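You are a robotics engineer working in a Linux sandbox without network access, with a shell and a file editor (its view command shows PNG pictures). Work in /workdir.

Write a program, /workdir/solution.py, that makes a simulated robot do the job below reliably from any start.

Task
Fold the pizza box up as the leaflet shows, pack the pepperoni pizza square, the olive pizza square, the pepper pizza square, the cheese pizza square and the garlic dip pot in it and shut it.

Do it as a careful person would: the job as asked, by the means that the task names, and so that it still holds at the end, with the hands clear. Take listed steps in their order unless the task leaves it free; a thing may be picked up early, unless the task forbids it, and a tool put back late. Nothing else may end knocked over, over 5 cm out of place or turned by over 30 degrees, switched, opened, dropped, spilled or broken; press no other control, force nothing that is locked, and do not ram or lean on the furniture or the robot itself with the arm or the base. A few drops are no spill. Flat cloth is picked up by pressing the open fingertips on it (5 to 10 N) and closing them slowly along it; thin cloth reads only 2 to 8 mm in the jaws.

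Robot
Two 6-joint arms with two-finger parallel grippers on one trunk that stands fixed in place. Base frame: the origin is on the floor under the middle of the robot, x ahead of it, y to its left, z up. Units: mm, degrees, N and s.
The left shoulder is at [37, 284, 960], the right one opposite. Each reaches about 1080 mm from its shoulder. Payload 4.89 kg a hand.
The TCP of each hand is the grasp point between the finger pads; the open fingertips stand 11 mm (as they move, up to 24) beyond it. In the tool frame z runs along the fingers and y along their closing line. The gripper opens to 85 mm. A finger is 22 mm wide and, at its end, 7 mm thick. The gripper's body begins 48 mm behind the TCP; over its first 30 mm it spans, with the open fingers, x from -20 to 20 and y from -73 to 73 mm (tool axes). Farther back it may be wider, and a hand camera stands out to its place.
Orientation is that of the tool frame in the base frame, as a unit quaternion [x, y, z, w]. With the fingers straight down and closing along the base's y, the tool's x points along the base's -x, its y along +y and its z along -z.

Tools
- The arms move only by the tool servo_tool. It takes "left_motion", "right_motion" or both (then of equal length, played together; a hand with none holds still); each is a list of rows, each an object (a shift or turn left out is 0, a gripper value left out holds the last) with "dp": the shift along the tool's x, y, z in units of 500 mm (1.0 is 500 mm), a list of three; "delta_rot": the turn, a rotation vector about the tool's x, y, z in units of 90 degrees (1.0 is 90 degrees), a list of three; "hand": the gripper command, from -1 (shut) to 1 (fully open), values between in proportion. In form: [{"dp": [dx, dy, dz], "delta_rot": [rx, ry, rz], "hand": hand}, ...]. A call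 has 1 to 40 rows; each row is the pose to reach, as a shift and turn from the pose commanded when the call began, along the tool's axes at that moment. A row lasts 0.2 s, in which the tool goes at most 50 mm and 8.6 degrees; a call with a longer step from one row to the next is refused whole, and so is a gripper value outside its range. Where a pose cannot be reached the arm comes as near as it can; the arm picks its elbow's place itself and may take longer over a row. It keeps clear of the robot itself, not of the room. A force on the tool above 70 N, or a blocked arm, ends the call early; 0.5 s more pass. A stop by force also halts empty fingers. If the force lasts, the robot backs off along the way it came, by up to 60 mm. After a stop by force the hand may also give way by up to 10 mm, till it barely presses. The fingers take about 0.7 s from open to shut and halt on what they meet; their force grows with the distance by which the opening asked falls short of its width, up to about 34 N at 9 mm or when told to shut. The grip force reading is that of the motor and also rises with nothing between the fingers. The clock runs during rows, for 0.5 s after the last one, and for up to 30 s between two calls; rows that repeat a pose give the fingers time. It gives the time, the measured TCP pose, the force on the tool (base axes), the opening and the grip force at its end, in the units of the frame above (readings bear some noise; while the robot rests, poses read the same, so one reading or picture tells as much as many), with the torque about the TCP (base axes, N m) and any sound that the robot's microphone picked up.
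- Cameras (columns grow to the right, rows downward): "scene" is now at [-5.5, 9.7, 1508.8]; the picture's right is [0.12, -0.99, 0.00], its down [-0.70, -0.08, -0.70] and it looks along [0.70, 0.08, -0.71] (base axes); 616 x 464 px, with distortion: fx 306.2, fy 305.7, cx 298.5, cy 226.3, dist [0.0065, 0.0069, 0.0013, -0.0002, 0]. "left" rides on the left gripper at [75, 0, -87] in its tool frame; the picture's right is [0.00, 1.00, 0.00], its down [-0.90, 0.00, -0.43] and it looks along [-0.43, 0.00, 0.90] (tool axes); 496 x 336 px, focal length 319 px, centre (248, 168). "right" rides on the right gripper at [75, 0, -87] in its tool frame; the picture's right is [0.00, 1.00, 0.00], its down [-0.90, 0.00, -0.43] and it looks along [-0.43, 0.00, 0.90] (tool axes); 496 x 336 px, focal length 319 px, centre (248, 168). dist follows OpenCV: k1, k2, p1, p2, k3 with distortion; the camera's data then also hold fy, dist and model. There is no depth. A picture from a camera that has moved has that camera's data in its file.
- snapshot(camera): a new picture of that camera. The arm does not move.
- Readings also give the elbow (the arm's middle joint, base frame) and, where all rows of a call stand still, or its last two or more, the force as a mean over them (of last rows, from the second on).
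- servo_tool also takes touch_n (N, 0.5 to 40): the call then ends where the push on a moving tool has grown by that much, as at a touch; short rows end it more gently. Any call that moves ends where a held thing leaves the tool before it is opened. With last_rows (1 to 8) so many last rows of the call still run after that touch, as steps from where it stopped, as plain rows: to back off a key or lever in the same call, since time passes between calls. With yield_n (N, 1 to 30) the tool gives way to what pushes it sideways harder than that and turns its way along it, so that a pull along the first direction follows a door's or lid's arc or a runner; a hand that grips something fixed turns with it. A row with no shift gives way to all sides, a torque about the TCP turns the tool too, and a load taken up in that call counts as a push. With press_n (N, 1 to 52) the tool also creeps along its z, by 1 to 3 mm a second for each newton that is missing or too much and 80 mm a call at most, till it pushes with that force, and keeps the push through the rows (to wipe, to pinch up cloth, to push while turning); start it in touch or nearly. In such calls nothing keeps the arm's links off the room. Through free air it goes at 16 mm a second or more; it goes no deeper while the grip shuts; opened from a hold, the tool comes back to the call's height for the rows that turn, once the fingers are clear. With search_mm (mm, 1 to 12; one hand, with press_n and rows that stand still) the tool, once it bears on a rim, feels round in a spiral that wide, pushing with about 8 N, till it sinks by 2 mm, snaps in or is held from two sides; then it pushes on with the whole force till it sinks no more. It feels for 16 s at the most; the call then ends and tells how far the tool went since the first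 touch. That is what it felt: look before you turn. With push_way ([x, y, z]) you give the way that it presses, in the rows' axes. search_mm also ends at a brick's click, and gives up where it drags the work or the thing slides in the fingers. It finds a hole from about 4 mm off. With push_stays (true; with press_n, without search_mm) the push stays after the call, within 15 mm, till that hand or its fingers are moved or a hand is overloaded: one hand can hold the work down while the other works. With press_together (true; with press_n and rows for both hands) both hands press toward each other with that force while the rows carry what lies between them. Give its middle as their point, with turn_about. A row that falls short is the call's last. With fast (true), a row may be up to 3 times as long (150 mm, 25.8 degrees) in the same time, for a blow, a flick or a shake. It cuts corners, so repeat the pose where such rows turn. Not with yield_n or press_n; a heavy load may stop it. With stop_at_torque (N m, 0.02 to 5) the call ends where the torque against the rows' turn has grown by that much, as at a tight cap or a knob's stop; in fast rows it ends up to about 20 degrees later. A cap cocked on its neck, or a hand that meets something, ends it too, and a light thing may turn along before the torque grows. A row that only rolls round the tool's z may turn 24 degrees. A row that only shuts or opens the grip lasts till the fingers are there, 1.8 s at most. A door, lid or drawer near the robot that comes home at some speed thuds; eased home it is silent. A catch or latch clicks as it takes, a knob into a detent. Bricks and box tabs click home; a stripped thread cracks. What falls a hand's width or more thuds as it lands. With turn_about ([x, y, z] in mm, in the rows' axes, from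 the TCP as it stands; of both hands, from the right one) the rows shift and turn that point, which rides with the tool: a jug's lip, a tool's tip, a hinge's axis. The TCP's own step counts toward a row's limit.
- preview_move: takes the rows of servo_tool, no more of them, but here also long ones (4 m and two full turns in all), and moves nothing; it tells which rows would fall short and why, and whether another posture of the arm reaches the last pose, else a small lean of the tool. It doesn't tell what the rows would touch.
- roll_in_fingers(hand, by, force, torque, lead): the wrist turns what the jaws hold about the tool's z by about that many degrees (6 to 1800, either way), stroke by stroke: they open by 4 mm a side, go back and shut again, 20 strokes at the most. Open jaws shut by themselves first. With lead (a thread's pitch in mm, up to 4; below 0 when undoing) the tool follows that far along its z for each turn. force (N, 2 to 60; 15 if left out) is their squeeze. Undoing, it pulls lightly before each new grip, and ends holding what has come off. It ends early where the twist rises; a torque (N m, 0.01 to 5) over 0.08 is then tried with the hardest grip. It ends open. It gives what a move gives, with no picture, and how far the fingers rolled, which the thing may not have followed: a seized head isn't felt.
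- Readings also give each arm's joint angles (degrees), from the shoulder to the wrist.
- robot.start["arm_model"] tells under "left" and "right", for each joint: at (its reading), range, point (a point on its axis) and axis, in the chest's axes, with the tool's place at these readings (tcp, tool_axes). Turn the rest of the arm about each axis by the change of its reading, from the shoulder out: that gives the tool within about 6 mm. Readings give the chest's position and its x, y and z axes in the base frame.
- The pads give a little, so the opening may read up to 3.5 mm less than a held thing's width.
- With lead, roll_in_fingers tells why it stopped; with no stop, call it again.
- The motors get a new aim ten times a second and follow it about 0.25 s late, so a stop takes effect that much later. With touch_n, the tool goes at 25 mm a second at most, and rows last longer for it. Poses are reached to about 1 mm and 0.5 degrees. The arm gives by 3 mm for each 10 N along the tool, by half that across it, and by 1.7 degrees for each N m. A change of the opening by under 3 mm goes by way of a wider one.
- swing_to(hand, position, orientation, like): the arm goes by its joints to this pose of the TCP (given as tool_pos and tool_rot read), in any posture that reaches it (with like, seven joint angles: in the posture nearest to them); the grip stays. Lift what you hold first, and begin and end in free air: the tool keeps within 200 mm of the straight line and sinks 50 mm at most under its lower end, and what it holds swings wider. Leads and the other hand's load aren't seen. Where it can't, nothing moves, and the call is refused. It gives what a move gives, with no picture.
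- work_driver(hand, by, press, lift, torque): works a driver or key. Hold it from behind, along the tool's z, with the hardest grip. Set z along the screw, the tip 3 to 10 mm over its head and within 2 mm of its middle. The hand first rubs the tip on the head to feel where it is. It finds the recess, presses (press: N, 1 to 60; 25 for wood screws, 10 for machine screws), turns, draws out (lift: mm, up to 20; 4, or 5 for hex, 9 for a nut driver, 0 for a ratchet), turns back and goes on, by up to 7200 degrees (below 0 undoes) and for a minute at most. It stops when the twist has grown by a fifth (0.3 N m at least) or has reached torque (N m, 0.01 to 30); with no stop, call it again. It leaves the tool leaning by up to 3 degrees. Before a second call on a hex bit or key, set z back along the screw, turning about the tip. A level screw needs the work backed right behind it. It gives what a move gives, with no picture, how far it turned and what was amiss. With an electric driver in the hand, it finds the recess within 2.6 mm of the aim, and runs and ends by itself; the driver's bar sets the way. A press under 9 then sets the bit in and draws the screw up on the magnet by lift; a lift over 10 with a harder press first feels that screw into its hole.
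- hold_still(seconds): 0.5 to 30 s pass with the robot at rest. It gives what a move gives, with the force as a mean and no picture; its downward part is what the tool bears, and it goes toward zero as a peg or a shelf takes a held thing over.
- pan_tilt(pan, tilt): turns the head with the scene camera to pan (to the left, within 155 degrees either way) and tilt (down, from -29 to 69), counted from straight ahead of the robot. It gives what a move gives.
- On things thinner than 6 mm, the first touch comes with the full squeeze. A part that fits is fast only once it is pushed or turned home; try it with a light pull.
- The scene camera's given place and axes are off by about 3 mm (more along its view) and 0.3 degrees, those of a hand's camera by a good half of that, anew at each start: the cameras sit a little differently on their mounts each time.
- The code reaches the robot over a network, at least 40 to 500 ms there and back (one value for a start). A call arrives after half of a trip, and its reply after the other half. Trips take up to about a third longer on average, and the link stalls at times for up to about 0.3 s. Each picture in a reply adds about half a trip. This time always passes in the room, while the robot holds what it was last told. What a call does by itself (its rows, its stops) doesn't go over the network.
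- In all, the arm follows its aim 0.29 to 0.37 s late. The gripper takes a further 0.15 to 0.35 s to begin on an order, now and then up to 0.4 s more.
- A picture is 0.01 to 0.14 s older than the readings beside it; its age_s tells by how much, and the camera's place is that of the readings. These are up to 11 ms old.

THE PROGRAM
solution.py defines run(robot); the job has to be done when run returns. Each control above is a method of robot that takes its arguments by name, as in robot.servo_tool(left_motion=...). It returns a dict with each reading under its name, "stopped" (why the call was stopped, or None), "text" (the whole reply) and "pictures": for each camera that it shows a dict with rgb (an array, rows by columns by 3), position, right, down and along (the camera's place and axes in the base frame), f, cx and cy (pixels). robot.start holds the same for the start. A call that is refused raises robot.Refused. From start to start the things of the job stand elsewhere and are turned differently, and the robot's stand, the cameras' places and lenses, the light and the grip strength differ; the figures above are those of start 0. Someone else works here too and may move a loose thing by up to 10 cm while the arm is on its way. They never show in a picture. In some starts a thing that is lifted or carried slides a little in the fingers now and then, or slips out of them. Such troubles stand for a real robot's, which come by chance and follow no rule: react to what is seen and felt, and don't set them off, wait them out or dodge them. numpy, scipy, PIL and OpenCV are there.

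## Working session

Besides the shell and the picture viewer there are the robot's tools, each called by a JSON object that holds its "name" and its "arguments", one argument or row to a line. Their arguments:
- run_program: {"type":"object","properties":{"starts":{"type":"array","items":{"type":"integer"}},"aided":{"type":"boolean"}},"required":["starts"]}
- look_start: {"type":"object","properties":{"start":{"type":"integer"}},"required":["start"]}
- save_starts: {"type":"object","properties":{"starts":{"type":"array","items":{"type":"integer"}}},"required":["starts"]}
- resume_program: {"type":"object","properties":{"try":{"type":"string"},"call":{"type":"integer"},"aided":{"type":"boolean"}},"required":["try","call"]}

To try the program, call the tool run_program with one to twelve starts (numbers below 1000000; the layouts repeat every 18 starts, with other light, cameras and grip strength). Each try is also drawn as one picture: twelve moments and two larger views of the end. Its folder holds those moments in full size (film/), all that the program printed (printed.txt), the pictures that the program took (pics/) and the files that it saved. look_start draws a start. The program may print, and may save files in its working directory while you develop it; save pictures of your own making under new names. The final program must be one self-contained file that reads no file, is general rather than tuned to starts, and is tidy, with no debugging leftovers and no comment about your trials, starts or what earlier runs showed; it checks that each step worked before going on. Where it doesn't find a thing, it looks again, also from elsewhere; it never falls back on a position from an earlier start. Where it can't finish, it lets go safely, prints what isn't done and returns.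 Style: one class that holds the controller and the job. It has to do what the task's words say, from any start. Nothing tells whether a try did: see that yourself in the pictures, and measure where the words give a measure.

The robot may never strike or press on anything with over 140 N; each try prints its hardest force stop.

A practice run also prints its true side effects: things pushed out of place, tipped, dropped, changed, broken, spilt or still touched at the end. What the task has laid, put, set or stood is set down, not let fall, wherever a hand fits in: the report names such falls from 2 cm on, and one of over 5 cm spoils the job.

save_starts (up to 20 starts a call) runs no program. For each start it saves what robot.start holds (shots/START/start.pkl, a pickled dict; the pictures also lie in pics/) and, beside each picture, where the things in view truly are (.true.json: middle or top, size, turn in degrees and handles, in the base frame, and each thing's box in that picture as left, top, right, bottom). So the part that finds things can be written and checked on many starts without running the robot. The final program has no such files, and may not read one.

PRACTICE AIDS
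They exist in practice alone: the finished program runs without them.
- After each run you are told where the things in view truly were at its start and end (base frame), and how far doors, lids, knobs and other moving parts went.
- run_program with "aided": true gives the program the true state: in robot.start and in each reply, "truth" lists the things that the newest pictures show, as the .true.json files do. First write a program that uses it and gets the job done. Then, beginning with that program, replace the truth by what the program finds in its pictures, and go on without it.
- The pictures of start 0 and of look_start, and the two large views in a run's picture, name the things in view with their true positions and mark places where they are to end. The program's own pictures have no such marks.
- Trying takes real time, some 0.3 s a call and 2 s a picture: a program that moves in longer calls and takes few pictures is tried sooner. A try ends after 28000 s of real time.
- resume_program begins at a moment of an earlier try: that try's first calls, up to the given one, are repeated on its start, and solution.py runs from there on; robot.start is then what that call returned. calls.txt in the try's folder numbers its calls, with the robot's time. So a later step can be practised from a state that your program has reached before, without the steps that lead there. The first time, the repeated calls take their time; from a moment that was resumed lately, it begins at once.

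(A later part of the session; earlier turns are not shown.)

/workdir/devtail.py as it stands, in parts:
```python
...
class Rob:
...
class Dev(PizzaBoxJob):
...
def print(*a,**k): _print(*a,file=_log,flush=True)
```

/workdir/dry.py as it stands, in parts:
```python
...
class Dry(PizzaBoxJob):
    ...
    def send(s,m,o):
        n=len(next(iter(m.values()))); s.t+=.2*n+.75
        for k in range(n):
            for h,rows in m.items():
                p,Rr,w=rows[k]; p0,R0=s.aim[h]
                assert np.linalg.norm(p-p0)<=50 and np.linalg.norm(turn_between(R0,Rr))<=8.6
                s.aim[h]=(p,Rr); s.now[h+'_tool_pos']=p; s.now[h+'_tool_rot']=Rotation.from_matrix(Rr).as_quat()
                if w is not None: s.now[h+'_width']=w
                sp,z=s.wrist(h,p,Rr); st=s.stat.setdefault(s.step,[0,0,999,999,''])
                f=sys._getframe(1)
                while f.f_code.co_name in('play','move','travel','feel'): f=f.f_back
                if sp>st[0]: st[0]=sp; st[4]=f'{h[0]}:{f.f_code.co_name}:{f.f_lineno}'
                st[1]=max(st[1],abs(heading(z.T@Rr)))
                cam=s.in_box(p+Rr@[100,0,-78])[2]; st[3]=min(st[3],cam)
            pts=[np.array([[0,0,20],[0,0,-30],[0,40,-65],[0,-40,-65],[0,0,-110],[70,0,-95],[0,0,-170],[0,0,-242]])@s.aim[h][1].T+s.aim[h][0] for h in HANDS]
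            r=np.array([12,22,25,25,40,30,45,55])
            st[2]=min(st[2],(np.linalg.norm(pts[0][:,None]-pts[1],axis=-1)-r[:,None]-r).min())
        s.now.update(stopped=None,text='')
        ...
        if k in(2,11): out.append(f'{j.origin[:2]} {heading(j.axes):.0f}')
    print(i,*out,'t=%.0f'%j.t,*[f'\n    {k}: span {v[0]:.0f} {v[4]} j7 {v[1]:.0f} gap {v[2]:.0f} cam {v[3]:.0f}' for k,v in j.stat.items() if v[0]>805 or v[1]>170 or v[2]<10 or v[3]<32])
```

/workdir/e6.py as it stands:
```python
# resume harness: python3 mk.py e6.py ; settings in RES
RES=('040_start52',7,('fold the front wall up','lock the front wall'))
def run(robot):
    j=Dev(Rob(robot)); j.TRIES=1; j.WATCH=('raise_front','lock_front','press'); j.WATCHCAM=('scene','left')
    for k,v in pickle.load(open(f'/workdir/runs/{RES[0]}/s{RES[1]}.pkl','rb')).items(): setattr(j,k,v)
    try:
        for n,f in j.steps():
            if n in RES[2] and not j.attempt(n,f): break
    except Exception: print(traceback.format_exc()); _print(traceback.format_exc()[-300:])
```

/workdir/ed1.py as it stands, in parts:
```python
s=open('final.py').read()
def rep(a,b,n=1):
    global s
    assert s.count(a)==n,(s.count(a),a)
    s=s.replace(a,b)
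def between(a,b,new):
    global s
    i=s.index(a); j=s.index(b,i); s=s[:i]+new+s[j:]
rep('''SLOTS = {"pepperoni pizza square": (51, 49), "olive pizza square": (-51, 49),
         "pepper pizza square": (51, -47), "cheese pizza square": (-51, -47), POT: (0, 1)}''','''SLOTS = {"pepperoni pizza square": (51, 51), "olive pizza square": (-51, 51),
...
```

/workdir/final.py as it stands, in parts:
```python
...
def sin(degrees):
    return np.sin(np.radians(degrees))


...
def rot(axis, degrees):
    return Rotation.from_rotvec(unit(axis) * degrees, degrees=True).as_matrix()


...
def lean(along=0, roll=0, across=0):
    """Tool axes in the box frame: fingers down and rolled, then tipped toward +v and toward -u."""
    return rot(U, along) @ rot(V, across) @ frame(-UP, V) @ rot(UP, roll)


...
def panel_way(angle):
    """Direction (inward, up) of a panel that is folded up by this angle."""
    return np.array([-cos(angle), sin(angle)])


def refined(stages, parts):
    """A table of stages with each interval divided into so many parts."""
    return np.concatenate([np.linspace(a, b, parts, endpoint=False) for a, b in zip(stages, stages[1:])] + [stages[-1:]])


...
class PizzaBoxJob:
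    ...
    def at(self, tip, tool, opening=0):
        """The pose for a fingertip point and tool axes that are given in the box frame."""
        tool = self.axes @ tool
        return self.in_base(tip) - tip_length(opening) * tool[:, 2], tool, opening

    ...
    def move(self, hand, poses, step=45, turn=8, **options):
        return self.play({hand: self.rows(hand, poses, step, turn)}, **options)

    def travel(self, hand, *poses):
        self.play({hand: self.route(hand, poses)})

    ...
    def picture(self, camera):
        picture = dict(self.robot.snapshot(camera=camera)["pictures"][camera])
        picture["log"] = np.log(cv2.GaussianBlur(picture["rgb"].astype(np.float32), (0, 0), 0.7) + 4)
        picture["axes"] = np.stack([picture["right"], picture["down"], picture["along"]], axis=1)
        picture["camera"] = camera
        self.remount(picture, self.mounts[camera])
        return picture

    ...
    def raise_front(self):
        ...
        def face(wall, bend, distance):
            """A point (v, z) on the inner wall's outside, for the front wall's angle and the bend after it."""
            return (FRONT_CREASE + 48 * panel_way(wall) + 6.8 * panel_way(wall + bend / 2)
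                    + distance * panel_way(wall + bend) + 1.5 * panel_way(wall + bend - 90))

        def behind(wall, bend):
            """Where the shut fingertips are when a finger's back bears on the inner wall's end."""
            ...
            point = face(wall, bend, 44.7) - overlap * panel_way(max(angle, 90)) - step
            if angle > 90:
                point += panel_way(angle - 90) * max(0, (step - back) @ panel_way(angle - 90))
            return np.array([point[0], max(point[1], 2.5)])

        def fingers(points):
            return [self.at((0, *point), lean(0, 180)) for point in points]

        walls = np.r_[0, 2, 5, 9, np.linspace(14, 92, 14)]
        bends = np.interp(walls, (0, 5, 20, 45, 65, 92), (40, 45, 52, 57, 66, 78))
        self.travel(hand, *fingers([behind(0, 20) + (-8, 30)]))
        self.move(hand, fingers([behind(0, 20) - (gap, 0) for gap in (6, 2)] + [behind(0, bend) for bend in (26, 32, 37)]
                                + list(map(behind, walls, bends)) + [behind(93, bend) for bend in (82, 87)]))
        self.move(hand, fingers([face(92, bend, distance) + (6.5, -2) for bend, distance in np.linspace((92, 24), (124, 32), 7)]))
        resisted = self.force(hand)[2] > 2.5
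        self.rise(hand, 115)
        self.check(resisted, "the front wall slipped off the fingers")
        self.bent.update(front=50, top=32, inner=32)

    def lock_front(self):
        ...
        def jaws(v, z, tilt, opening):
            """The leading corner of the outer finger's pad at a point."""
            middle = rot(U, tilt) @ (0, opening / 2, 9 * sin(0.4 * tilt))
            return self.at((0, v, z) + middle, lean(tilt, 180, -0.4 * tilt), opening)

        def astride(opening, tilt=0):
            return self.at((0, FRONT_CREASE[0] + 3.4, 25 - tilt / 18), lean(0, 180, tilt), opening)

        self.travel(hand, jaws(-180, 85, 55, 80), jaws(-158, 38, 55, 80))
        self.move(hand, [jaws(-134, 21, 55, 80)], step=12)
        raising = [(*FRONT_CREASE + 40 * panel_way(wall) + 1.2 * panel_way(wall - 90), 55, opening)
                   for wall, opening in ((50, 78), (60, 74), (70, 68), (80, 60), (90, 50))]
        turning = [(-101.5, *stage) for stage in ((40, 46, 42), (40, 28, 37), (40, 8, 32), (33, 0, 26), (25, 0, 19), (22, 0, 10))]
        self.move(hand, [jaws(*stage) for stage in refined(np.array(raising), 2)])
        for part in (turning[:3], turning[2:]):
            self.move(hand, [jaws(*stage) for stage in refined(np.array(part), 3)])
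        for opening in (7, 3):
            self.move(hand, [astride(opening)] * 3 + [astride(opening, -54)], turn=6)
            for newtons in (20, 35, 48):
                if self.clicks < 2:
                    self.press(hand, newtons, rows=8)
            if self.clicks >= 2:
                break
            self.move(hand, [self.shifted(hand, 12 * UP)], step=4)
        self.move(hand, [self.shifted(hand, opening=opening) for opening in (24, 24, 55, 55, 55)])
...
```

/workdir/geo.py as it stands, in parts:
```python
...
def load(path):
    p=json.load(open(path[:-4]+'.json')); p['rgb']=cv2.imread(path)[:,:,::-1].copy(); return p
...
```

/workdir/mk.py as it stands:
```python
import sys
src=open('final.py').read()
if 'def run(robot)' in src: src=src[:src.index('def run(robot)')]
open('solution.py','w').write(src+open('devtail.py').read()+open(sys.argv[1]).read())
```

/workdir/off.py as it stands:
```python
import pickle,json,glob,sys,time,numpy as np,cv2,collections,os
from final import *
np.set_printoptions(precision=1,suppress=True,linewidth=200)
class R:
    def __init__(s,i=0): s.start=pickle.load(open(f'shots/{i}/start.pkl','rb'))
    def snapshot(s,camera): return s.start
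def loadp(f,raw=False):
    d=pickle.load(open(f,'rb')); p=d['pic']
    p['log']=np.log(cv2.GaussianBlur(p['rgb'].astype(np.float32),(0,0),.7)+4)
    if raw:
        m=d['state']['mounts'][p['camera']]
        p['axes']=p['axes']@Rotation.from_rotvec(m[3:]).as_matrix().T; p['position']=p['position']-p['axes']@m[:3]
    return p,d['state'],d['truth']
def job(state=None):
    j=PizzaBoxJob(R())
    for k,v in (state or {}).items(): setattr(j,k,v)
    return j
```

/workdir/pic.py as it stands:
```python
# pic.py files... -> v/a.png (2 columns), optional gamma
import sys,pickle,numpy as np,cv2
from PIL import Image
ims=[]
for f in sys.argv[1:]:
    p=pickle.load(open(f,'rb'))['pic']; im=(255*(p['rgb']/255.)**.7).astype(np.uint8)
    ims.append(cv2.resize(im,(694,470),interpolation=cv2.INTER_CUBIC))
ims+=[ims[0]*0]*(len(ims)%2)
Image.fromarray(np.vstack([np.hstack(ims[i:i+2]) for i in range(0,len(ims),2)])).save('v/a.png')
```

```bash
cd /workdir && cat > ed4.py <<'E'
exec(open('ed1.py').read().split("rep('''SLOTS")[0])
rep('''        walls = np.r_[0, 2, 5, 9, np.linspace(14, 92, 14)]
        bends = np.interp(walls, (0, 5, 20, 45, 65, 92), (40, 45, 52, 57, 66, 78))
''','''        walls = np.r_[0, 2, 5, 9, np.linspace(14, 84, 13)]
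        bends = np.interp(walls, (0, 5, 20, 45, 65, 84), (40, 45, 52, 57, 66, 78))
''')
rep("[behind(93, bend) for bend in (82, 87)]","[behind(84, bend) for bend in (84, 90, 96)]")
rep("[face(92, bend, distance) + (6.5, -2) for bend, distance in np.linspace((92, 24), (124, 32), 7)]","[face(85, bend, distance) + (6.5, -2) for bend, distance in np.linspace((100, 24), (130, 27), 7)]")
between("        self.travel(hand, jaws(-180, 85","        for opening in (7, 3):",'''        raising = [(-127, 31, 55, 80), (-116, 39, 62, 80), (-104.5, 41, 70, 80), (-104.5, 41, 70, 48)]
        turning = [(-104.5, 41, 66, 48), (-104.5, 40, 46, 46), (-104.5, 35, 31, 41), (-104.5, 32, 20, 33)]
        closing = [(-104.5, 32, 20, 33), (-104, 31, 9, 23), (-103.5, 28, 0, 17), (-102, 22, 0, 10)]
        self.travel(hand, jaws(-180, 85, 55, 80), jaws(-158, 38, 55, 80))
        self.move(hand, [jaws(-134, 21, 55, 80)], step=12)
        for stages in (raising, turning, closing):
            self.move(hand, [jaws(*stage) for stage in refined(np.array(stages), 3)])
''')
open('final.py','w').write(s)
E
python3 ed4.py; python3 dry.py 11 13 14 4; python3 mk.py e6.py
```

```text
11 [695.3 106.1] -0 [702.3  32.1] 8 t=679
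13 [693.9  85.2] 0 [700.8  10.7] 8 t=678
14 [744.3 113.6] 0 [751.2  38.4] 8 t=690
4 [674.3 263.8] -44 [665.2 205.8] 8 t=667
```

{"name": "resume_program", "arguments": {
  "try": "040_start52",
  "call": 109,
  "aided": true
}}

```text
start 52: the program ran to its end; ended at 260 s after 33 calls; force stops 0; side effects: pizza box is still touched; pizza box roll is still touched; picture: runs/043_start52/film.png
truly, at the start (base frame, mm): pizza box middle [824.0, 221.0, 741.0], turned 23.0 degrees; pepperoni pizza square middle [748.0, -84.0, 754.0], turned -80.0 degrees; pizza box inside top [823.0, 223.0, 743.0], turned 23.0 degrees; olive pizza square middle [758.0, -171.0, 754.0], turned -85.0 degrees; pepper pizza square middle [847.0, -72.0, 754.0], turned -87.0 degrees; cheese pizza square middle [857.0, -159.0, 754.0], turned -81.0 degrees; garlic dip pot middle [949.0, -104.0, 754.0], turned -83.0 degrees; pizza box left back ear middle [664.0, 289.0, 741.0], turned to 0.0 degrees (shut 90.0, open 0.0); pizza box left side middle [713.0, 174.0, 741.0], turned to 0.0 degrees (shut 90.0, open 0.0); pizza box left lid wing middle [623.0, 407.0, 741.0], turned to 0.0 degrees (shut 90.0, open 0.0); pizza box back wall middle [774.0, 337.0, 741.0], turned to -0.0 degrees (shut 90.0, open 0.0); pizza box left front ear middle [763.0, 56.0, 741.0], turned to -0.0 degrees (shut 90.0, open 0.0); pizza box lid middle [727.0, 447.0, 741.0], turned to -0.0 degrees (shut 90.0, open 0.0); pizza box front wall middle [873.0, 105.0, 741.0], turned to -0.0 degrees (shut 90.0, open 0.0); pizza box right back ear middle [885.0, 384.0, 741.0], turned to 0.0 degrees (shut 90.0, open 0.0); pizza box wall top middle [884.0, 80.0, 741.0], turned to -0.0 degrees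 (shut 90.0, open 0.0)
truly, at the end (base frame, mm): pizza box middle [745.0, 229.0, 741.0], turned 0.0 degrees; pizza box inside top [745.0, 231.0, 743.0], turned 0.0 degrees; pepper pizza square middle [847.0, -72.0, 754.0], turned -87.0 degrees; cheese pizza square middle [857.0, -159.0, 754.0], turned -81.0 degrees; garlic dip pot middle [949.0, -104.0, 754.0], turned -83.0 degrees; pizza box inner wall middle [744.0, 146.0, 812.0], turned to 41.4 degrees (shut 90.0, open 0.0); pizza box wall top middle [744.0, 129.0, 793.0], turned to 5.6 degrees (shut 90.0, open 0.0); pizza box front wall middle [744.0, 128.0, 766.0], turned to 90.6 degrees (shut 90.0, open 0.0); pizza box back wall middle [746.0, 355.0, 741.0], turned to 0.2 degrees (shut 90.0, open 0.0); pizza box left back ear middle [673.0, 328.0, 769.0], turned to 89.6 degrees (shut 90.0, open 0.0); pizza box right back ear middle [819.0, 328.0, 769.0], turned to 88.3 degrees (shut 90.0, open 0.0); pizza box left side middle [645.0, 230.0, 765.0], turned to 81.7 degrees (shut 90.0, open 0.0); pizza box right side middle [845.0, 228.0, 765.0], turned to 81.5 degrees (shut 90.0, open 0.0); pizza box lid middle [747.0, 475.0, 742.0], turned to -0.2 degrees (shut 90.0, open 0.0); pizza box left lid wing middle [636.0, 480.0, 742.0], turned to 0.0 degrees (shut 90.0, open 0.0); pizza box right lid wing middle [858.0, 478.0, 742.0], turned to 0.0 degrees (shut 90.0, open 0.0)
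truly, parts that move: pizza box left back ear turns from 90 (shut) to 0 (open) degrees: 0 at the start, 0 to 89.7 on the way, 89.6 at the end; pizza box left side turns from 90 (shut) to 0 (open) degrees: 0 at the start, 0 to 82.6 on the way, 81.7 at the end; pizza box left lid wing turns from 90 (shut) to 0 (open) degrees: 0 at the start, 0 to 0 on the way, 0 at the end; pizza box back wall turns from 90 (shut) to 0 (open) degrees: -0 at the start, -0 to 0.2 on the way, 0.2 at the end; pizza box left front ear turns from 90 (shut) to 0 (open) degrees: -0 at the start, -0 to 109.5 on the way, 90.5 at the end; pizza box lid turns from 90 (shut) to 0 (open) degrees: -0 at the start, -0.2 to -0 on the way, -0.2 at the end; pizza box front wall turns from 90 (shut) to 0 (open) degrees: -0 at the start, -0.1 to 92.6 on the way, 90.6 at the end; pizza box right back ear turns from 90 (shut) to 0 (open) degrees: 0 at the start, 0 to 88.3 on the way, 88.3 at the end
259s #30 stopped in row 10 (right hand): the arm was blocked (forearm on something outside); the commanded pose is now t
Could not lock the front wall stopped in row 10 (right hand): the arm was blocked (forearm on something outside); the commanded po
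```

```bash
cd /workdir && cut -c1-170 runs/043_start52/log.txt | tail -n +10
```

```text
#10 238s scoop:778 r tip[  -1.4 -187.5   36.6] e[-1.6  4.3  1. ] F[ 0.1  0.  -0.4] w50 g0 j-156 oF[-1.5  4.4 30.6] 
#11 239s raise_front:870 r tip[   1.1 -217.6   33.4] e[1.1 0.2 0.9] F[-0.4  0.1 -0.3] w0 g20 j-157 oF[-0.6  3.6 31.4] 
      -> err[-1.3 -2.3  0.3 -0.4] IW=27 LBE=90 LFE=90 LS=82 RBE=88 RFE=88 RS=82
#14 246s raise_front:871 r tip[ -0.  -72.5  57.5] e[-0.  -0.3  1.7] F[ 0.2 -1.5  5.5] w0 g14 j-148 oF[-0.6  4.2 31.4] 
      -> err[-1.3 -2.3  0.3 -0.4] FW=92 IW=71 LBE=90 LFE=104 LS=82 RBE=88 RFE=104 WT=16
#17 248s raise_front:873 r tip[  0.7 -68.9  52. ] e[ 0.5  0.5 15.5] F[-4.4 -5.5 28.4] w0 g14 j-148 oF[ 0.5  4.1 29.2] 
      -> err[-1.3 -2.3  0.3 -0.4] FW=93 IW=79 LBE=90 LFE=109 LS=83 RBE=88 RFE=109 WT=19
#20 250s rise:293 r tip[ -1.  -69.3  98.1] e[-1.   0.1 -1.4] F[-0.3 -0.3  0. ] w0 g20 j-148 oF[-0.7  3.9 31.3] 
   AFTER 7 err[-1.3 -2.3  0.3 -0.4] FW=51 IW=42 LBE=90 LFE=90 LS=82 RBE=88 RS=82 WT=6
STEP 8 lock the front wall call 21
#22 253s lock_front:895 r tip[   1.4 -138.2   73.5] e[ 1.5 -0.3  0.8] F[-0.1 -0.4 -0.6] w80 g0 j-134 oF[-0.9  2.6 32.8] 
      -> err[-1.3 -2.3  0.3 -0.4] FW=51 IW=42 LBE=90 LFE=90 LS=82 RBE=88 RFE=88 RS=82 WT=6
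#25 255s lock_front:896 r tip[   0.2 -113.9   55.9] e[ 0.3 -0.1  0.2] F[-0.2  0.7  0. ] w80 g0 j-132 oF[-1.2  2.9 31.4] 
      -> err[-1.3 -2.3  0.3 -0.4] FW=51 IW=42 LBE=90 LFE=90 LS=82 RBE=88 RFE=88 RS=82 WT=6
#28 259s lock_front:898 r tip[  2.5 -95.6  82. ] e[ 2.6  4.8 16.8] F[-1.  -2.1  1.1] w49 g0 j-115 oF[-1.9  3.8 33. ] stopped in row 10 (right hand): the arm was blocked (
      -> err[-1.3 -2.3  0.3 -0.4] FW=90 IW=41 LBE=90 LFE=90 LS=82 RBE=88 RFE=90 RS=82 WT=6
   FAILED stopped in row 10 (right hand): the arm was blocked (forearm on something outside); the commanded pose is now the measured one call 30
Could not lock the front wall stopped in row 10 (right hand): the arm was blocked (forearm on something outside); the commanded pose is now the measured one
   AFTER 8 err[-1.3 -2.3  0.3 -0.4] FW=91 IW=41 LBE=90 LFE=90 LS=82 RBE=88 RFE=91 RS=82 WT=6
```

```bash
cd /workdir && cat > ed5.py <<'E'
exec(open('ed1.py').read().split("rep('''SLOTS")[0])
rep('''        walls = np.r_[0, 2, 5, 9, np.linspace(14, 84, 13)]
        bends = np.interp(walls, (0, 5, 20, 45, 65, 84), (40, 45, 52, 57, 66, 78))
''','''        walls = np.r_[0, 2, 5, 9, np.linspace(14, 90, 14)]
        bends = np.interp(walls, (0, 5, 20, 45, 65, 90), (40, 45, 52, 57, 66, 78))
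''')
rep("[behind(84, bend) for bend in (84, 90, 96)]","[behind(90, 86), (-62, 57), (-58, 57)]")
rep("[face(85, bend, distance) + (6.5, -2) for bend, distance in np.linspace((100, 24), (130, 27), 7)]","[(-97, 56) + 33 * panel_way(angle) for angle in np.linspace(184, 230, 10)]")
rep("raising = [(-127, 31, 55, 80), (-116, 39, 62, 80), (-104.5, 41, 70, 80), (-104.5, 41, 70, 48)]","raising = [(-127, 31, 50, 80), (-117, 41, 50, 80), (-104.5, 44, 50, 80), (-104.5, 44, 50, 46)]")
rep("turning = [(-104.5, 41, 66, 48), (-104.5, 40, 46, 46),","turning = [(-104.5, 44, 50, 44), (-104.5, 40, 42, 44),")
rep("jaws(-180, 85, 55, 80), jaws(-158, 38, 55, 80))","jaws(-180, 85, 50, 80), jaws(-158, 42, 50, 80))")
rep("jaws(-134, 21, 55, 80)","jaws(-136, 23, 50, 80)")
open('final.py','w').write(s)
d=open('dry.py').read()
d=d.replace("[0,0,999,999,'']","[0,0,999,999,'',999,'']").replace("                cam=s.in_box","""                jt=p-242.1*Rr[:,2]; w1=jt-100*np.cross(Rr[:,2],z[:,1])*np.sign(1); lk=np.cross(Rr[:,2],z[:,1]); w1=min(jt[2],(jt-100*lk)[2])-740
                if w1<st[5]: st[5]=w1; st[6]=f'{h[0]}:{f.f_code.co_name}:{f.f_lineno}'
                cam=s.in_box""").replace("cam {v[3]:.0f}'","cam {v[3]:.0f} wrist {v[5]:.0f} {v[6]}'").replace("or v[3]<32]","or v[3]<32 or v[5]<125]")
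open('dry.py','w').write(d)
E
python3 ed5.py; python3 dry.py 11 16 15 4; python3 mk.py e6.py
```

```text
11 [695.3 106.1] -0 [702.3  32.1] 8 t=680 
    8: span 660 r:lock_front:898 j7 159 gap 82 cam 124 wrist 109 r:lock_front:900
16 [739.  219.9] 1 [745.8 144.4] 8 t=689 
    2: span 811 l:carry:688 j7 110 gap 31 cam 34 wrist 201 r:hold:724 
    8: span 765 r:lock_front:898 j7 156 gap 82 cam 124 wrist 111 r:lock_front:900
15 [694.2 283.3] -1 [701.2 209.2] 8 t=690 
    1: span 799 r:hold:722 j7 98 gap 53 cam 30 wrist 172 r:hold:724 
    8: span 771 r:lock_front:898 j7 149 gap 82 cam 124 wrist 115 r:lock_front:900
4 [674.3 263.8] -44 [665.2 205.8] 8 t=668
```

{"name": "resume_program", "arguments": {
  "try": "040_start52",
  "call": 109,
  "aided": true
}}

```text
start 52: the program ran to its end; ended at 303 s after 74 calls; force stops 0; side effects: pizza box is still touched; picture: runs/044_start52/film.png
truly, at the start (base frame, mm): pizza box middle [824.0, 221.0, 741.0], turned 23.0 degrees; pepperoni pizza square middle [748.0, -84.0, 754.0], turned -80.0 degrees; pizza box inside top [823.0, 223.0, 743.0], turned 23.0 degrees; olive pizza square middle [758.0, -171.0, 754.0], turned -85.0 degrees; pepper pizza square middle [847.0, -72.0, 754.0], turned -87.0 degrees; cheese pizza square middle [857.0, -159.0, 754.0], turned -81.0 degrees; garlic dip pot middle [949.0, -104.0, 754.0], turned -83.0 degrees; pizza box left back ear middle [664.0, 289.0, 741.0], turned to 0.0 degrees (shut 90.0, open 0.0); pizza box left side middle [713.0, 174.0, 741.0], turned to 0.0 degrees (shut 90.0, open 0.0); pizza box left lid wing middle [623.0, 407.0, 741.0], turned to 0.0 degrees (shut 90.0, open 0.0); pizza box back wall middle [774.0, 337.0, 741.0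], turned to -0.0 degrees (shut 90.0, open 0.0); pizza box left front ear middle [763.0, 56.0, 741.0], turned to -0.0 degrees (shut 90.0, open 0.0); pizza box lid middle [727.0, 447.0, 741.0], turned to -0.0 degrees (shut 90.0, open 0.0); pizza box front wall middle [873.0, 105.0, 741.0], turned to -0.0 degrees (shut 90.0, open 0.0); pizza box right back ear middle [885.0, 384.0, 741.0], turned to 0.0 degrees (shut 90.0, open 0.0); pizza box wall top middle [884.0, 80.0, 741.0], turned to -0.0 degrees (shut 90.0, open 0.0)
truly, at the end (base frame, mm): pizza box middle [739.0, 225.0, 741.0], turned -5.0 degrees; pepper pizza square middle [847.0, -72.0, 754.0], turned -87.0 degrees; cheese pizza square middle [857.0, -159.0, 754.0], turned -81.0 degrees; garlic dip pot middle [949.0, -104.0, 754.0], turned -83.0 degrees; pizza box inner wall middle [728.0, 96.0, 801.0], turned to 67.1 degrees (shut 90.0, open 0.0); pizza box back wall middle [749.0, 350.0, 742.0], turned to 0.3 degrees (shut 90.0, open 0.0); pizza box left back ear middle [674.0, 329.0, 769.0], turned to 89.6 degrees (shut 90.0, open 0.0); pizza box right back ear middle [820.0, 317.0, 769.0], turned to 88.2 degrees (shut 90.0, open 0.0); pizza box front wall middle [729.0, 106.0, 758.0], turned to 43.7 degrees (shut 90.0, open 0.0); pizza box left side middle [639.0, 233.0, 765.0], turned to 82.4 degrees (shut 90.0, open 0.0); pizza box right side middle [838.0, 216.0, 765.0], turned to 82.2 degrees (shut 90.0, open 0.0); pizza box right front ear middle [801.0, 119.0, 769.0], turned to 86.7 degrees (shut 90.0, open 0.0); pizza box lid middle [759.0, 470.0, 742.0], turned to -0.3 degrees (shut 90.0, open 0.0); pizza box left lid wing middle [649.0, 482.0, 742.0], turned to -0.0 degrees (shut 90.0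, open 0.0); baking tray middle [849.0, -116.0, 744.0], turned -83.0 degrees; pizza box lid flap middle [768.0, 586.0, 742.0], turned to 0.0 degrees (shut 90.0, open 0.0)
truly, parts that move: pizza box left back ear turns from 90 (shut) to 0 (open) degrees: 0 at the start, 0 to 89.7 on the way, 89.6 at the end; pizza box left side turns from 90 (shut) to 0 (open) degrees: 0 at the start, 0 to 90 on the way, 82.4 at the end; pizza box left lid wing turns from 90 (shut) to 0 (open) degrees: 0 at the start, 0 to 0 on the way, -0 at the end; pizza box back wall turns from 90 (shut) to 0 (open) degrees: -0 at the start, -0 to 0.4 on the way, 0.3 at the end; pizza box left front ear turns from 90 (shut) to 0 (open) degrees: -0 at the start, -0 to 114.8 on the way, 86.8 at the end; pizza box lid turns from 90 (shut) to 0 (open) degrees: -0 at the start, -0.3 to -0 on the way, -0.3 at the end; pizza box front wall turns from 90 (shut) to 0 (open) degrees: -0 at the start, -0.1 to 93.1 on the way, 43.7 at the end; pizza box right back ear turns from 90 (shut) to 0 (open) degrees: 0 at the start, 0 to 88.3 on the way, 88.2 at the end
302s #71 the tabs did not click into their slots
Could not lock the front wall the tabs did not click into their slots
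```

```bash
cd /workdir && cut -c1-170 runs/044_start52/log.txt | tail -n +12
```

```text
      -> err[-1.1 -2.1  0.3  0.5] IW=25 LBE=90 LFE=90 LS=82 RBE=88 RFE=88 RS=82
#14 245s raise_front:871 r tip[  0.2 -59.5  58.7] e[ 0.2 -1.4  1.7] F[ 0.7 -2.3  4.2] w0 g19 j-147 oF[-0.6  4.  32.3] 
      -> err[-1.1 -2.1  0.3  0.5] FW=93 IW=61 LBE=90 LFE=115 LS=82 RBE=88 RFE=114 WT=23
#17 248s raise_front:873 r tip[ -0.2 -69.1  38.3] e[-0.4  6.4  7.6] F[ 2.2 14.6 11.5] w0 g19 j-148 oF[-1.3  2.7 31.6] 
      -> err[-1.1 -2.1  0.3  0.5] FW=89 IW=108 LBE=90 LFE=89 LS=83 RBE=88 RFE=89 WT=20
#20 250s rise:293 r tip[ -1.7 -76.3 106.4] e[-1.7 -0.4 -1. ] F[-0.4  0.5  1.2] w0 g20 j-148 oF[-0.5  2.  31.2] 
   AFTER 7 err[-1.1 -2.1  0.3  0.5] FW=49 IW=56 LBE=90 LFE=89 LS=82 RBE=88 RS=82 WT=9
STEP 8 lock the front wall call 21
#22 253s lock_front:895 r tip[   1.5 -134.8   76. ] e[ 1.5 -0.1  1.2] F[-0.   0.1 -0.2] w80 g0 j-138 oF[-1.9  2.  31.8] 
      -> err[-1.1 -2.1  0.3  0.5] FW=49 IW=56 LBE=90 LFE=89 LS=82 RBE=88 RFE=88 RS=82 WT=9
#25 255s lock_front:896 r tip[   0.2 -112.8   55.6] e[ 0.3 -0.1 -0.2] F[0.2 0.3 0.4] w80 g0 j-137 oF[-1.3  1.  32.7] 
      -> err[-1.1 -2.1  0.3  0.5] FW=49 IW=56 LBE=90 LFE=89 LS=82 RBE=88 RFE=88 RS=82 WT=9
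#28 258s lock_front:898 r tip[  0.2 -91.9  64. ] e[0.4 0.3 0.4] F[ 0.4 -2.6  0.9] w47 g0 j-136 oF[-1.1  2.  32.7] 
      -> err[-1.1 -2.1  0.3  0.5] FW=85 IW=56 LBE=90 LFE=90 LS=82 RBE=88 RFE=89 RS=82 WT=9
#31 262s lock_front:898 r tip[ -0.2 -92.1  45. ] e[-0.1 -1.9  4.4] F[-3.4 -6.7  7.4] w48 g21 j-150 oF[-0.2  1.1 31.9] 
      -> err[-1.1 -2.1  0.3  0.5] FW=70 IW=97 LBE=90 LFE=90 LS=82 RBE=88 RFE=88 RS=82 WT=5
#34 265s lock_front:898 r tip[ -1.5 -92.9  34.9] e[-1.6  3.8 10.1] F[-7.6  5.5 16.7] w46 g23 j-150 oF[ 1.   2.  30.6] 
      -> err[-1.1 -2.1  0.3  0.5] FW=72 IW=109 LBE=90 LFE=89 LS=90 RBE=88 RFE=88 RS=90 WT=13
#37 269s lock_front:900 r tip[  2.5 -95.4  34.4] e[4.9 1.6 5.1] F[12.7  5.6  8.1] w46 g22 j-153 oF[-4.8 -5.5 31.5] 
      -> err[1.9 0.9 0.3 1.5] FW=73 IW=112 LBE=90 LFE=89 LS=90 RBE=88 RFE=89 WT=10
#40 272s press:288 r tip[  2.  -95.4  34.5] e[4.4 1.6 5.1] F[13.5  5.1 21. ] w46 g21 j-153 oF[-6.2 -4.5 32.3] 
      -> err[1.9 0.9 0.3 1.5] FW=73 IW=112 LBE=90 LFE=89 LS=90 RBE=88 RFE=89 WT=10
#43 274s press:288 r tip[  1.7 -95.2  34.4] e[1.5 1.1 3.1] F[10.3  3.2 35.1] w46 g23 j-153 oF[-4.9 -5.  29.7] 
      -> err[2.9 0.9 0.3 1.5] FW=74 IW=112 LBE=90 LFE=89 LS=90 RBE=88 RFE=89 WT=10
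#46 277s press:288 r tip[  1.6 -95.1  33.9] e[-0.2  0.6  5.9] F[10.2  2.1 48. ] w46 g23 j-154 oF[-3.1 -4.7 28.9] 
      -> err[2.9 0.9 0.3 2.5] FW=74 IW=112 LBE=90 LFE=89 LS=90 RBE=88 RFE=89 WT=10
#49 279s lock_front:906 r tip[  1.6 -95.   33.8] e[-0.9  0.4 -3.1] F[10.4  4.  25. ] w46 g22 j-153 oF[-4.9 -5.6 30.2] 
      -> err[2.9 0.9 0.3 2.5] FW=74 IW=112 LBE=90 LFE=89 LS=90 RBE=88 RFE=89 WT=10
#52 285s lock_front:900 r tip[ -0.7 -98.4  27. ] e[ 2.5 -1.3 -2.5] F[22.4  5.1 26. ] w50 g22 j-154 oF[-9.  -8.8 32. ] 
      -> err[4.8 3.9 0.3 3.5] FW=73 IW=112 LBE=90 LFE=89 LS=90 RBE=88 RFE=89 WT=10
#55 288s press:288 r tip[ -2.2 -98.5  27.6] e[ 0.9 -1.4 -2. ] F[19.   3.3 18.9] w50 g22 j-153 oF[-10.4  -8.9  32.4] 
      -> err[5.8 3.9 0.3 3.5] FW=73 IW=112 LBE=90 LFE=89 LS=90 RBE=88 RFE=89 WT=10
#58 291s press:288 r tip[ -2.5 -98.4  27.7] e[2.9 0.6 2.5] F[16.9  2.4 34.6] w50 g22 j-153 oF[-7.6 -9.8 31.6] 
      -> err[5.8 2.9 0.3 3.5] FW=72 IW=112 LBE=90 LFE=89 LS=90 RBE=88 RFE=89 WT=10
#61 294s press:288 r tip[ -3.5 -98.3  26.7] e[0.9 0.4 5. ] F[14.   1.  46.7] w51 g21 j-153 oF[-8.7 -8.3 30.9] 
      -> err[5.8 2.9 0.3 4.5] FW=72 IW=112 LBE=90 LFE=89 LS=90 RBE=88 RFE=89 WT=10
#64 296s lock_front:906 r tip[ -3.4 -98.2  26.7] e[-0.1  0.3 -3.4] F[17.   1.3 26.2] w50 g21 j-153 oF[-10.2  -8.2  32.1] 
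      -> err[5.8 2.9 0.3 4.5] FW=73 IW=112 LBE=90 LFE=89 LS=90 RBE=88 RFE=89 WT=10
#67 299s lock_front:907 r tip[ -4.9 -97.8  29.3] e[-0.3  0.6 -1.6] F[-0.4 -0.4  5.8] w58 g6 j-153 oF[-8.8 -8.4 33. ] 
      -> err[5.8 2.9 0.3 4.5] FW=67 IW=103 LBE=90 LFE=87 LS=87 RBE=88 RFE=87 WT=13
#70 301s rise:293 r tip[-10.  -97.3  58.1] e[ -6.3   1.3 -53.6] F[-0.3 -1.7  2.3] w54 g1 j-154 oF[-7.3 -5.4 30.8] stopped in row 4 (right hand): the held thing left the t
#71 302s rise:293 r tip[ -3.8 -99.1 109.2] e[ 0.4 -0.7 -2.2] F[0.4 0.1 0.1] w56 g0 j-153 oF[-7.4 -6.2 32.3] 
   FAILED the tabs did not click into their slots call 71
Could not lock the front wall the tabs did not click into their slots
   AFTER 8 err[4.8 1.9 0.3 4.5] FW=44 IW=67 LBE=90 LFE=87 LS=82 RBE=88 RFE=87 RS=82 WT=9
```

```bash
cd /workdir && cat > e7.py <<'E'
def run(robot):
    j=Dev(Rob(robot)); j.TRIES=1; j.WATCH=('run',); j.WATCHCAM=('scene','right')
    for k,v in pickle.load(open('/workdir/runs/044_start52/p029_scene.pkl','rb'))['state'].items(): setattr(j,k,v)
    j.picture('scene'); self=j
    def jaws(v, z, tilt, opening):
        middle = rot(U, tilt) @ (0, opening / 2, 9 * sin(0.4 * tilt))
        return self.at((0, v, z) + middle, lean(tilt, 180, -0.4 * tilt), opening)
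    turning = [(-104.5, 44, 50, 44), (-104.5, 40, 42, 44), (-104.5, 35, 31, 41), (-104.5, 32, 20, 33)]
    for st in refined(np.array(turning),2)[1:]:
        print(st); j.move('right',[jaws(*st)]*2)
E
python3 mk.py e7.py
```

```text
(no output)
```

{"name": "resume_program", "arguments": {
  "try": "044_start52",
  "call": 30,
  "aided": true
}}

```text
start 52: the program crashed; ended at 61 s after 10 calls; force stops 0; side effects: pizza box is still touched; pizza box right side is still touched; picture: runs/045_start52/film.png
truly, at the start (base frame, mm): pizza box middle [824.0, 221.0, 741.0], turned 23.0 degrees; pepperoni pizza square middle [748.0, -84.0, 754.0], turned -80.0 degrees; pizza box inside top [823.0, 223.0, 743.0], turned 23.0 degrees; olive pizza square middle [758.0, -171.0, 754.0], turned -85.0 degrees; pepper pizza square middle [847.0, -72.0, 754.0], turned -87.0 degrees; cheese pizza square middle [857.0, -159.0, 754.0], turned -81.0 degrees; garlic dip pot middle [949.0, -104.0, 754.0], turned -83.0 degrees; pizza box left back ear middle [664.0, 289.0, 741.0], turned to 0.0 degrees (shut 90.0, open 0.0); pizza box left side middle [713.0, 174.0, 741.0], turned to 0.0 degrees (shut 90.0, open 0.0); pizza box left lid wing middle [623.0, 407.0, 741.0], turned to 0.0 degrees (shut 90.0, open 0.0); pizza box back wall middle [774.0, 337.0, 741.0], turned to -0.0 degrees (shut 90.0, open 0.0); pizza box left front ear middle [763.0, 56.0, 741.0], turned to -0.0 degrees (shut 90.0, open 0.0); pizza box lid middle [727.0, 447.0, 741.0], turned to -0.0 degrees (shut 90.0, open 0.0); pizza box front wall middle [873.0, 105.0, 741.0], turned to -0.0 degrees (shut 90.0, open 0.0); pizza box right back ear middle [885.0, 384.0, 741.0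], turned to 0.0 degrees (shut 90.0, open 0.0); pizza box wall top middle [884.0, 80.0, 741.0], turned to -0.0 degrees (shut 90.0, open 0.0)
truly, at the end (base frame, mm): pizza box middle [822.0, 221.0, 741.0], turned 24.0 degrees; pepperoni pizza square middle [748.0, -84.0, 754.0], turned -80.0 degrees; pizza box inside top [822.0, 223.0, 743.0], turned 24.0 degrees; olive pizza square middle [758.0, -171.0, 754.0], turned -85.0 degrees; pepper pizza square middle [847.0, -72.0, 754.0], turned -87.0 degrees; cheese pizza square middle [857.0, -159.0, 754.0], turned -81.0 degrees; garlic dip pot middle [949.0, -104.0, 754.0], turned -83.0 degrees; pizza box right side middle [893.0, 252.0, 755.0], turned to 145.7 degrees (shut 90.0, open 0.0); pizza box left side middle [712.0, 173.0, 742.0], turned to 0.1 degrees (shut 90.0, open 0.0); pizza box front wall middle [873.0, 106.0, 742.0], turned to 0.0 degrees (shut 90.0, open 0.0); pizza box right back ear middle [850.0, 367.0, 765.0], turned to -26.7 degrees (shut 90.0, open 0.0); pizza box back wall middle [772.0, 336.0, 741.0], turned to 0.1 degrees (shut 90.0, open 0.0); pizza box wall top middle [884.0, 81.0, 742.0], turned to -0.0 degrees (shut 90.0, open 0.0); pizza box left front ear middle [764.0, 56.0, 742.0], turned to 0.0 degrees (shut 90.0, open 0.0); pizza box right front ear middle [950.0, 141.0, 766.0], turned to -26.7 degrees (shut 90.0, open 0.0); pizza box inner wall middle [895.0, 56.0, 742.0], turned to -0.0 degrees (shut 90.0, open 0.0)
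truly, parts that move: pizza box left back ear turns from 90 (shut) to 0 (open) degrees: 0 at the start, 0 to 0 on the way, 0 at the end; pizza box left side turns from 90 (shut) to 0 (open) degrees: 0 at the start, 0 to 0.1 on the way, 0.1 at the end; pizza box left lid wing turns from 90 (shut) to 0 (open) degrees: 0 at the start, 0 to 0 on the way, -0 at the end; pizza box back wall turns from 90 (shut) to 0 (open) degrees: -0 at the start, -0 to 0.1 on the way, 0.1 at the end; pizza box left front ear turns from 90 (shut) to 0 (open) degrees: -0 at the start, -0 to -0 on the way, 0 at the end; pizza box lid turns from 90 (shut) to 0 (open) degrees: -0 at the start, -0 to -0 on the way, -0 at the end; pizza box front wall turns from 90 (shut) to 0 (open) degrees: -0 at the start, -0 to -0 on the way, 0 at the end; pizza box right back ear turns from 90 (shut) to 0 (open) degrees: 0 at the start, -26.7 to 0 on the way, -26.7 at the end
60s #10 a pose is out of reach
Traceback (most recent call last):
  File "solution.py", line 1348, in run
    print(st); j.move('right',[jaws(*st)]*2)
               ~~~~~~^^^^^^^^^^^^^^^^^^^^^^^
  File "solution.py", line 276, in move
    return self.play({hand: self.rows(hand, poses, step, turn)}, **options)
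           ~~~~~~~~~^^^^^^^^^^^^^^^^^^^^^^^^^^^^^^^^^^^^^^^^^^^^^^^^^^^^^^^
  File "solution.py", line 244, in play
    self.check("out of reach" not in self.now["text"], "a pose is out of reach")
    ~~~~~~~~~~^^^^^^^^^^^^^^^^^^^^^^^^^^^^^^^^^^^^^^^^^^^^^^^^^^^^^^^^^^^^^^^^^^
  File "solution.py", line 1334, in check
    PizzaBoxJob.check(c,t)
    ~~~~~~~~~~~~~~~~~^^^^^
  File "solution.py", line 138, in check
    raise RuntimeError(trouble)
RuntimeError: a pose is out of reach
```

```bash
cd /workdir && cut -c1-170 runs/045_start52/log.txt; python3 pic.py $(ls runs/045_start52/p*right.pkl | head -6); head -40 runs/044_start52/calls.txt | cut -c1-100
```

```text
[-104.5   42.    46.    44. ]
#2 57s run:1348 r tip[ 65.3 -25.6   1.3] e[ 73.9  68.8 -56.4] F[-2.1  6.9 17.4] w52 g4 j-87 oF[ 6.7 -1.8 10.9] 
      -> err[-79.2   5.2   0.3 -24.5] RBE=-25 RFE=-25 RS=145
[-104.5   40.    42.    44. ]
#5 58s run:1348 r tip[ 65.1 -24.8   0.6] e[ 74.4  67.7 -55.8] F[ 2.1  4.5 19.4] w56 g6 j-91 oF[ 5.9 -2.  10.4] 
      -> err[-79.2   5.2   0.3 -24.5] RBE=-26 RFE=-26 RS=146
[-104.5   37.5   36.5   42.5]
#8 60s run:1348 r tip[ 62.8 -25.1  -0.7] e[ 72.   65.9 -55.3] F[ 5.3  6.2 16.5] w62 g4 j-94 oF[ 4.7 -2.1 11.2]  right hand out of reach, approached as far as the arm can:
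      -> err[-79.2   5.2   0.3 -24.5] RBE=-27 RFE=-27 RS=146
   FAILED a pose is out of reach call 10
1 0.1 s snapshot
2 4.0 s servo_tool
3 6.4 s servo_tool
4 8.1 s servo_tool
5 11.3 s servo_tool
6 11.5 s snapshot
7 11.7 s snapshot
8 11.9 s snapshot
9 15.5 s servo_tool
10 15.7 s snapshot
11 15.9 s snapshot
12 16.2 s snapshot
13 17.1 s snapshot
14 18.2 s servo_tool
15 20.4 s servo_tool
16 24.4 s servo_tool
17 26.6 s servo_tool
18 28.6 s servo_tool
19 28.7 s snapshot
20 28.9 s snapshot
21 32.1 s servo_tool
22 34.7 s servo_tool
23 37.4 s servo_tool
24 40.8 s servo_tool
25 42.0 s servo_tool
26 43.1 s servo_tool
27 44.6 s servo_tool
28 47.2 s servo_tool
29 51.5 s servo_tool
30 55.3 s servo_tool
31 57.4 s servo_tool
32 57.5 s snapshot
33 59.5 s servo_tool
34 63.7 s servo_tool
35 67.1 s servo_tool
36 67.2 s snapshot
37 67.5 s snapshot
38 71.5 s servo_tool
39 74.4 s servo_tool
40 77.4 s servo_tool
```

View /workdir/v/a.png

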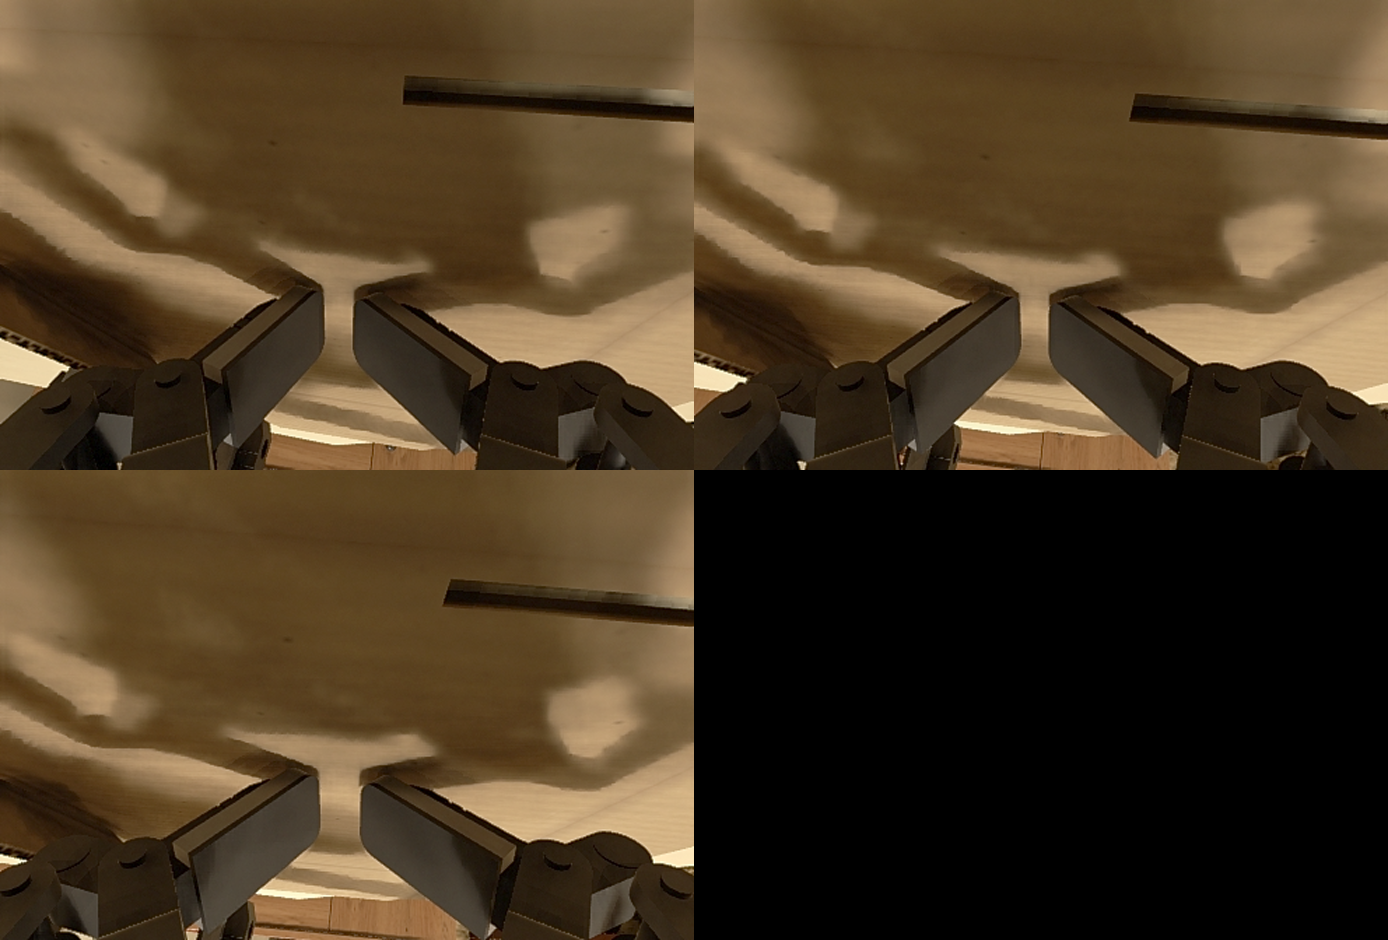

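{"name": "resume_program", "arguments": {
  "try": "044_start52",
  "call": 139,
  "aided": true
}}

```text
start 52: the program ran to its end; ended at 272 s after 19 calls; force stops 0; side effects: pizza box is still touched; pizza box front is still touched; pizza box roll is still touched; pizza box inner is still touched; picture: runs/046_start52/film.png
truly, at the start (base frame, mm): pizza box middle [824.0, 221.0, 741.0], turned 23.0 degrees; pepperoni pizza square middle [748.0, -84.0, 754.0], turned -80.0 degrees; pizza box inside top [823.0, 223.0, 743.0], turned 23.0 degrees; olive pizza square middle [758.0, -171.0, 754.0], turned -85.0 degrees; pepper pizza square middle [847.0, -72.0, 754.0], turned -87.0 degrees; cheese pizza square middle [857.0, -159.0, 754.0], turned -81.0 degrees; garlic dip pot middle [949.0, -104.0, 754.0], turned -83.0 degrees; pizza box left back ear middle [664.0, 289.0, 741.0], turned to 0.0 degrees (shut 90.0, open 0.0); pizza box left side middle [713.0, 174.0, 741.0], turned to 0.0 degrees (shut 90.0, open 0.0); pizza box left lid wing middle [623.0, 407.0, 741.0], turned to 0.0 degrees (shut 90.0, open 0.0); pizza box back wall middle [774.0, 337.0, 741.0], turned to -0.0 degrees (shut 90.0, open 0.0); pizza box left front ear middle [763.0, 56.0, 741.0], turned to -0.0 degrees (shut 90.0, open 0.0); pizza box lid middle [727.0, 447.0, 741.0], turned to -0.0 degrees (shut 90.0, open 0.0); pizza box front wall middle [873.0, 105.0, 741.0], turned to -0.0 degrees (shut 90.0, open 0.0); pizza box right back ear middle [885.0, 384.0, 741.0], turned to 0.0 degrees (shut 90.0, open 0.0); pizza box wall top middle [884.0, 80.0, 741.0], turned to -0.0 degrees (shut 90.0, open 0.0)
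truly, at the end (base frame, mm): pizza box middle [745.0, 229.0, 741.0], turned -1.0 degrees; pepperoni pizza square middle [748.0, -84.0, 754.0], turned -80.0 degrees; pizza box inside top [745.0, 230.0, 743.0], turned -1.0 degrees; olive pizza square middle [758.0, -171.0, 754.0], turned -85.0 degrees; pepper pizza square middle [847.0, -72.0, 754.0], turned -87.0 degrees; cheese pizza square middle [857.0, -159.0, 754.0], turned -81.0 degrees; pizza box inner wall middle [744.0, 133.0, 795.0], turned to 99.0 degrees (shut 90.0, open 0.0); pizza box wall top middle [744.0, 110.0, 790.0], turned to 6.5 degrees (shut 90.0, open 0.0); pizza box front wall middle [744.0, 119.0, 764.0], turned to 69.9 degrees (shut 90.0, open 0.0); pizza box back wall middle [746.0, 355.0, 741.0], turned to 0.2 degrees (shut 90.0, open 0.0); pizza box left back ear middle [673.0, 328.0, 769.0], turned to 89.6 degrees (shut 90.0, open 0.0); pizza box right back ear middle [819.0, 327.0, 769.0], turned to 88.3 degrees (shut 90.0, open 0.0); pizza box left side middle [646.0, 230.0, 765.0], turned to 82.3 degrees (shut 90.0, open 0.0); pizza box right side middle [845.0, 228.0, 765.0], turned to 82.2 degrees (shut 90.0, open 0.0); pizza box lid middle [748.0, 475.0, 742.0], turned to -0.2 degrees (shut 90.0, open 0.0); pizza box left lid wing middle [637.0, 479.0, 742.0], turned to 0.0 degrees (shut 90.0, open 0.0)
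truly, parts that move: pizza box left back ear turns from 90 (shut) to 0 (open) degrees: 0 at the start, 0 to 89.7 on the way, 89.6 at the end; pizza box left side turns from 90 (shut) to 0 (open) degrees: 0 at the start, 0 to 83.1 on the way, 82.3 at the end; pizza box left lid wing turns from 90 (shut) to 0 (open) degrees: 0 at the start, 0 to 0 on the way, 0 at the end; pizza box back wall turns from 90 (shut) to 0 (open) degrees: -0 at the start, -0 to 0.2 on the way, 0.2 at the end; pizza box left front ear turns from 90 (shut) to 0 (open) degrees: -0 at the start, -0 to 114.8 on the way, 90.4 at the end; pizza box lid turns from 90 (shut) to 0 (open) degrees: -0 at the start, -0.2 to -0 on the way, -0.2 at the end; pizza box front wall turns from 90 (shut) to 0 (open) degrees: -0 at the start, -0.1 to 93.1 on the way, 69.9 at the end; pizza box right back ear turns from 90 (shut) to 0 (open) degrees: 0 at the start, 0 to 88.3 on the way, 88.3 at the end
```

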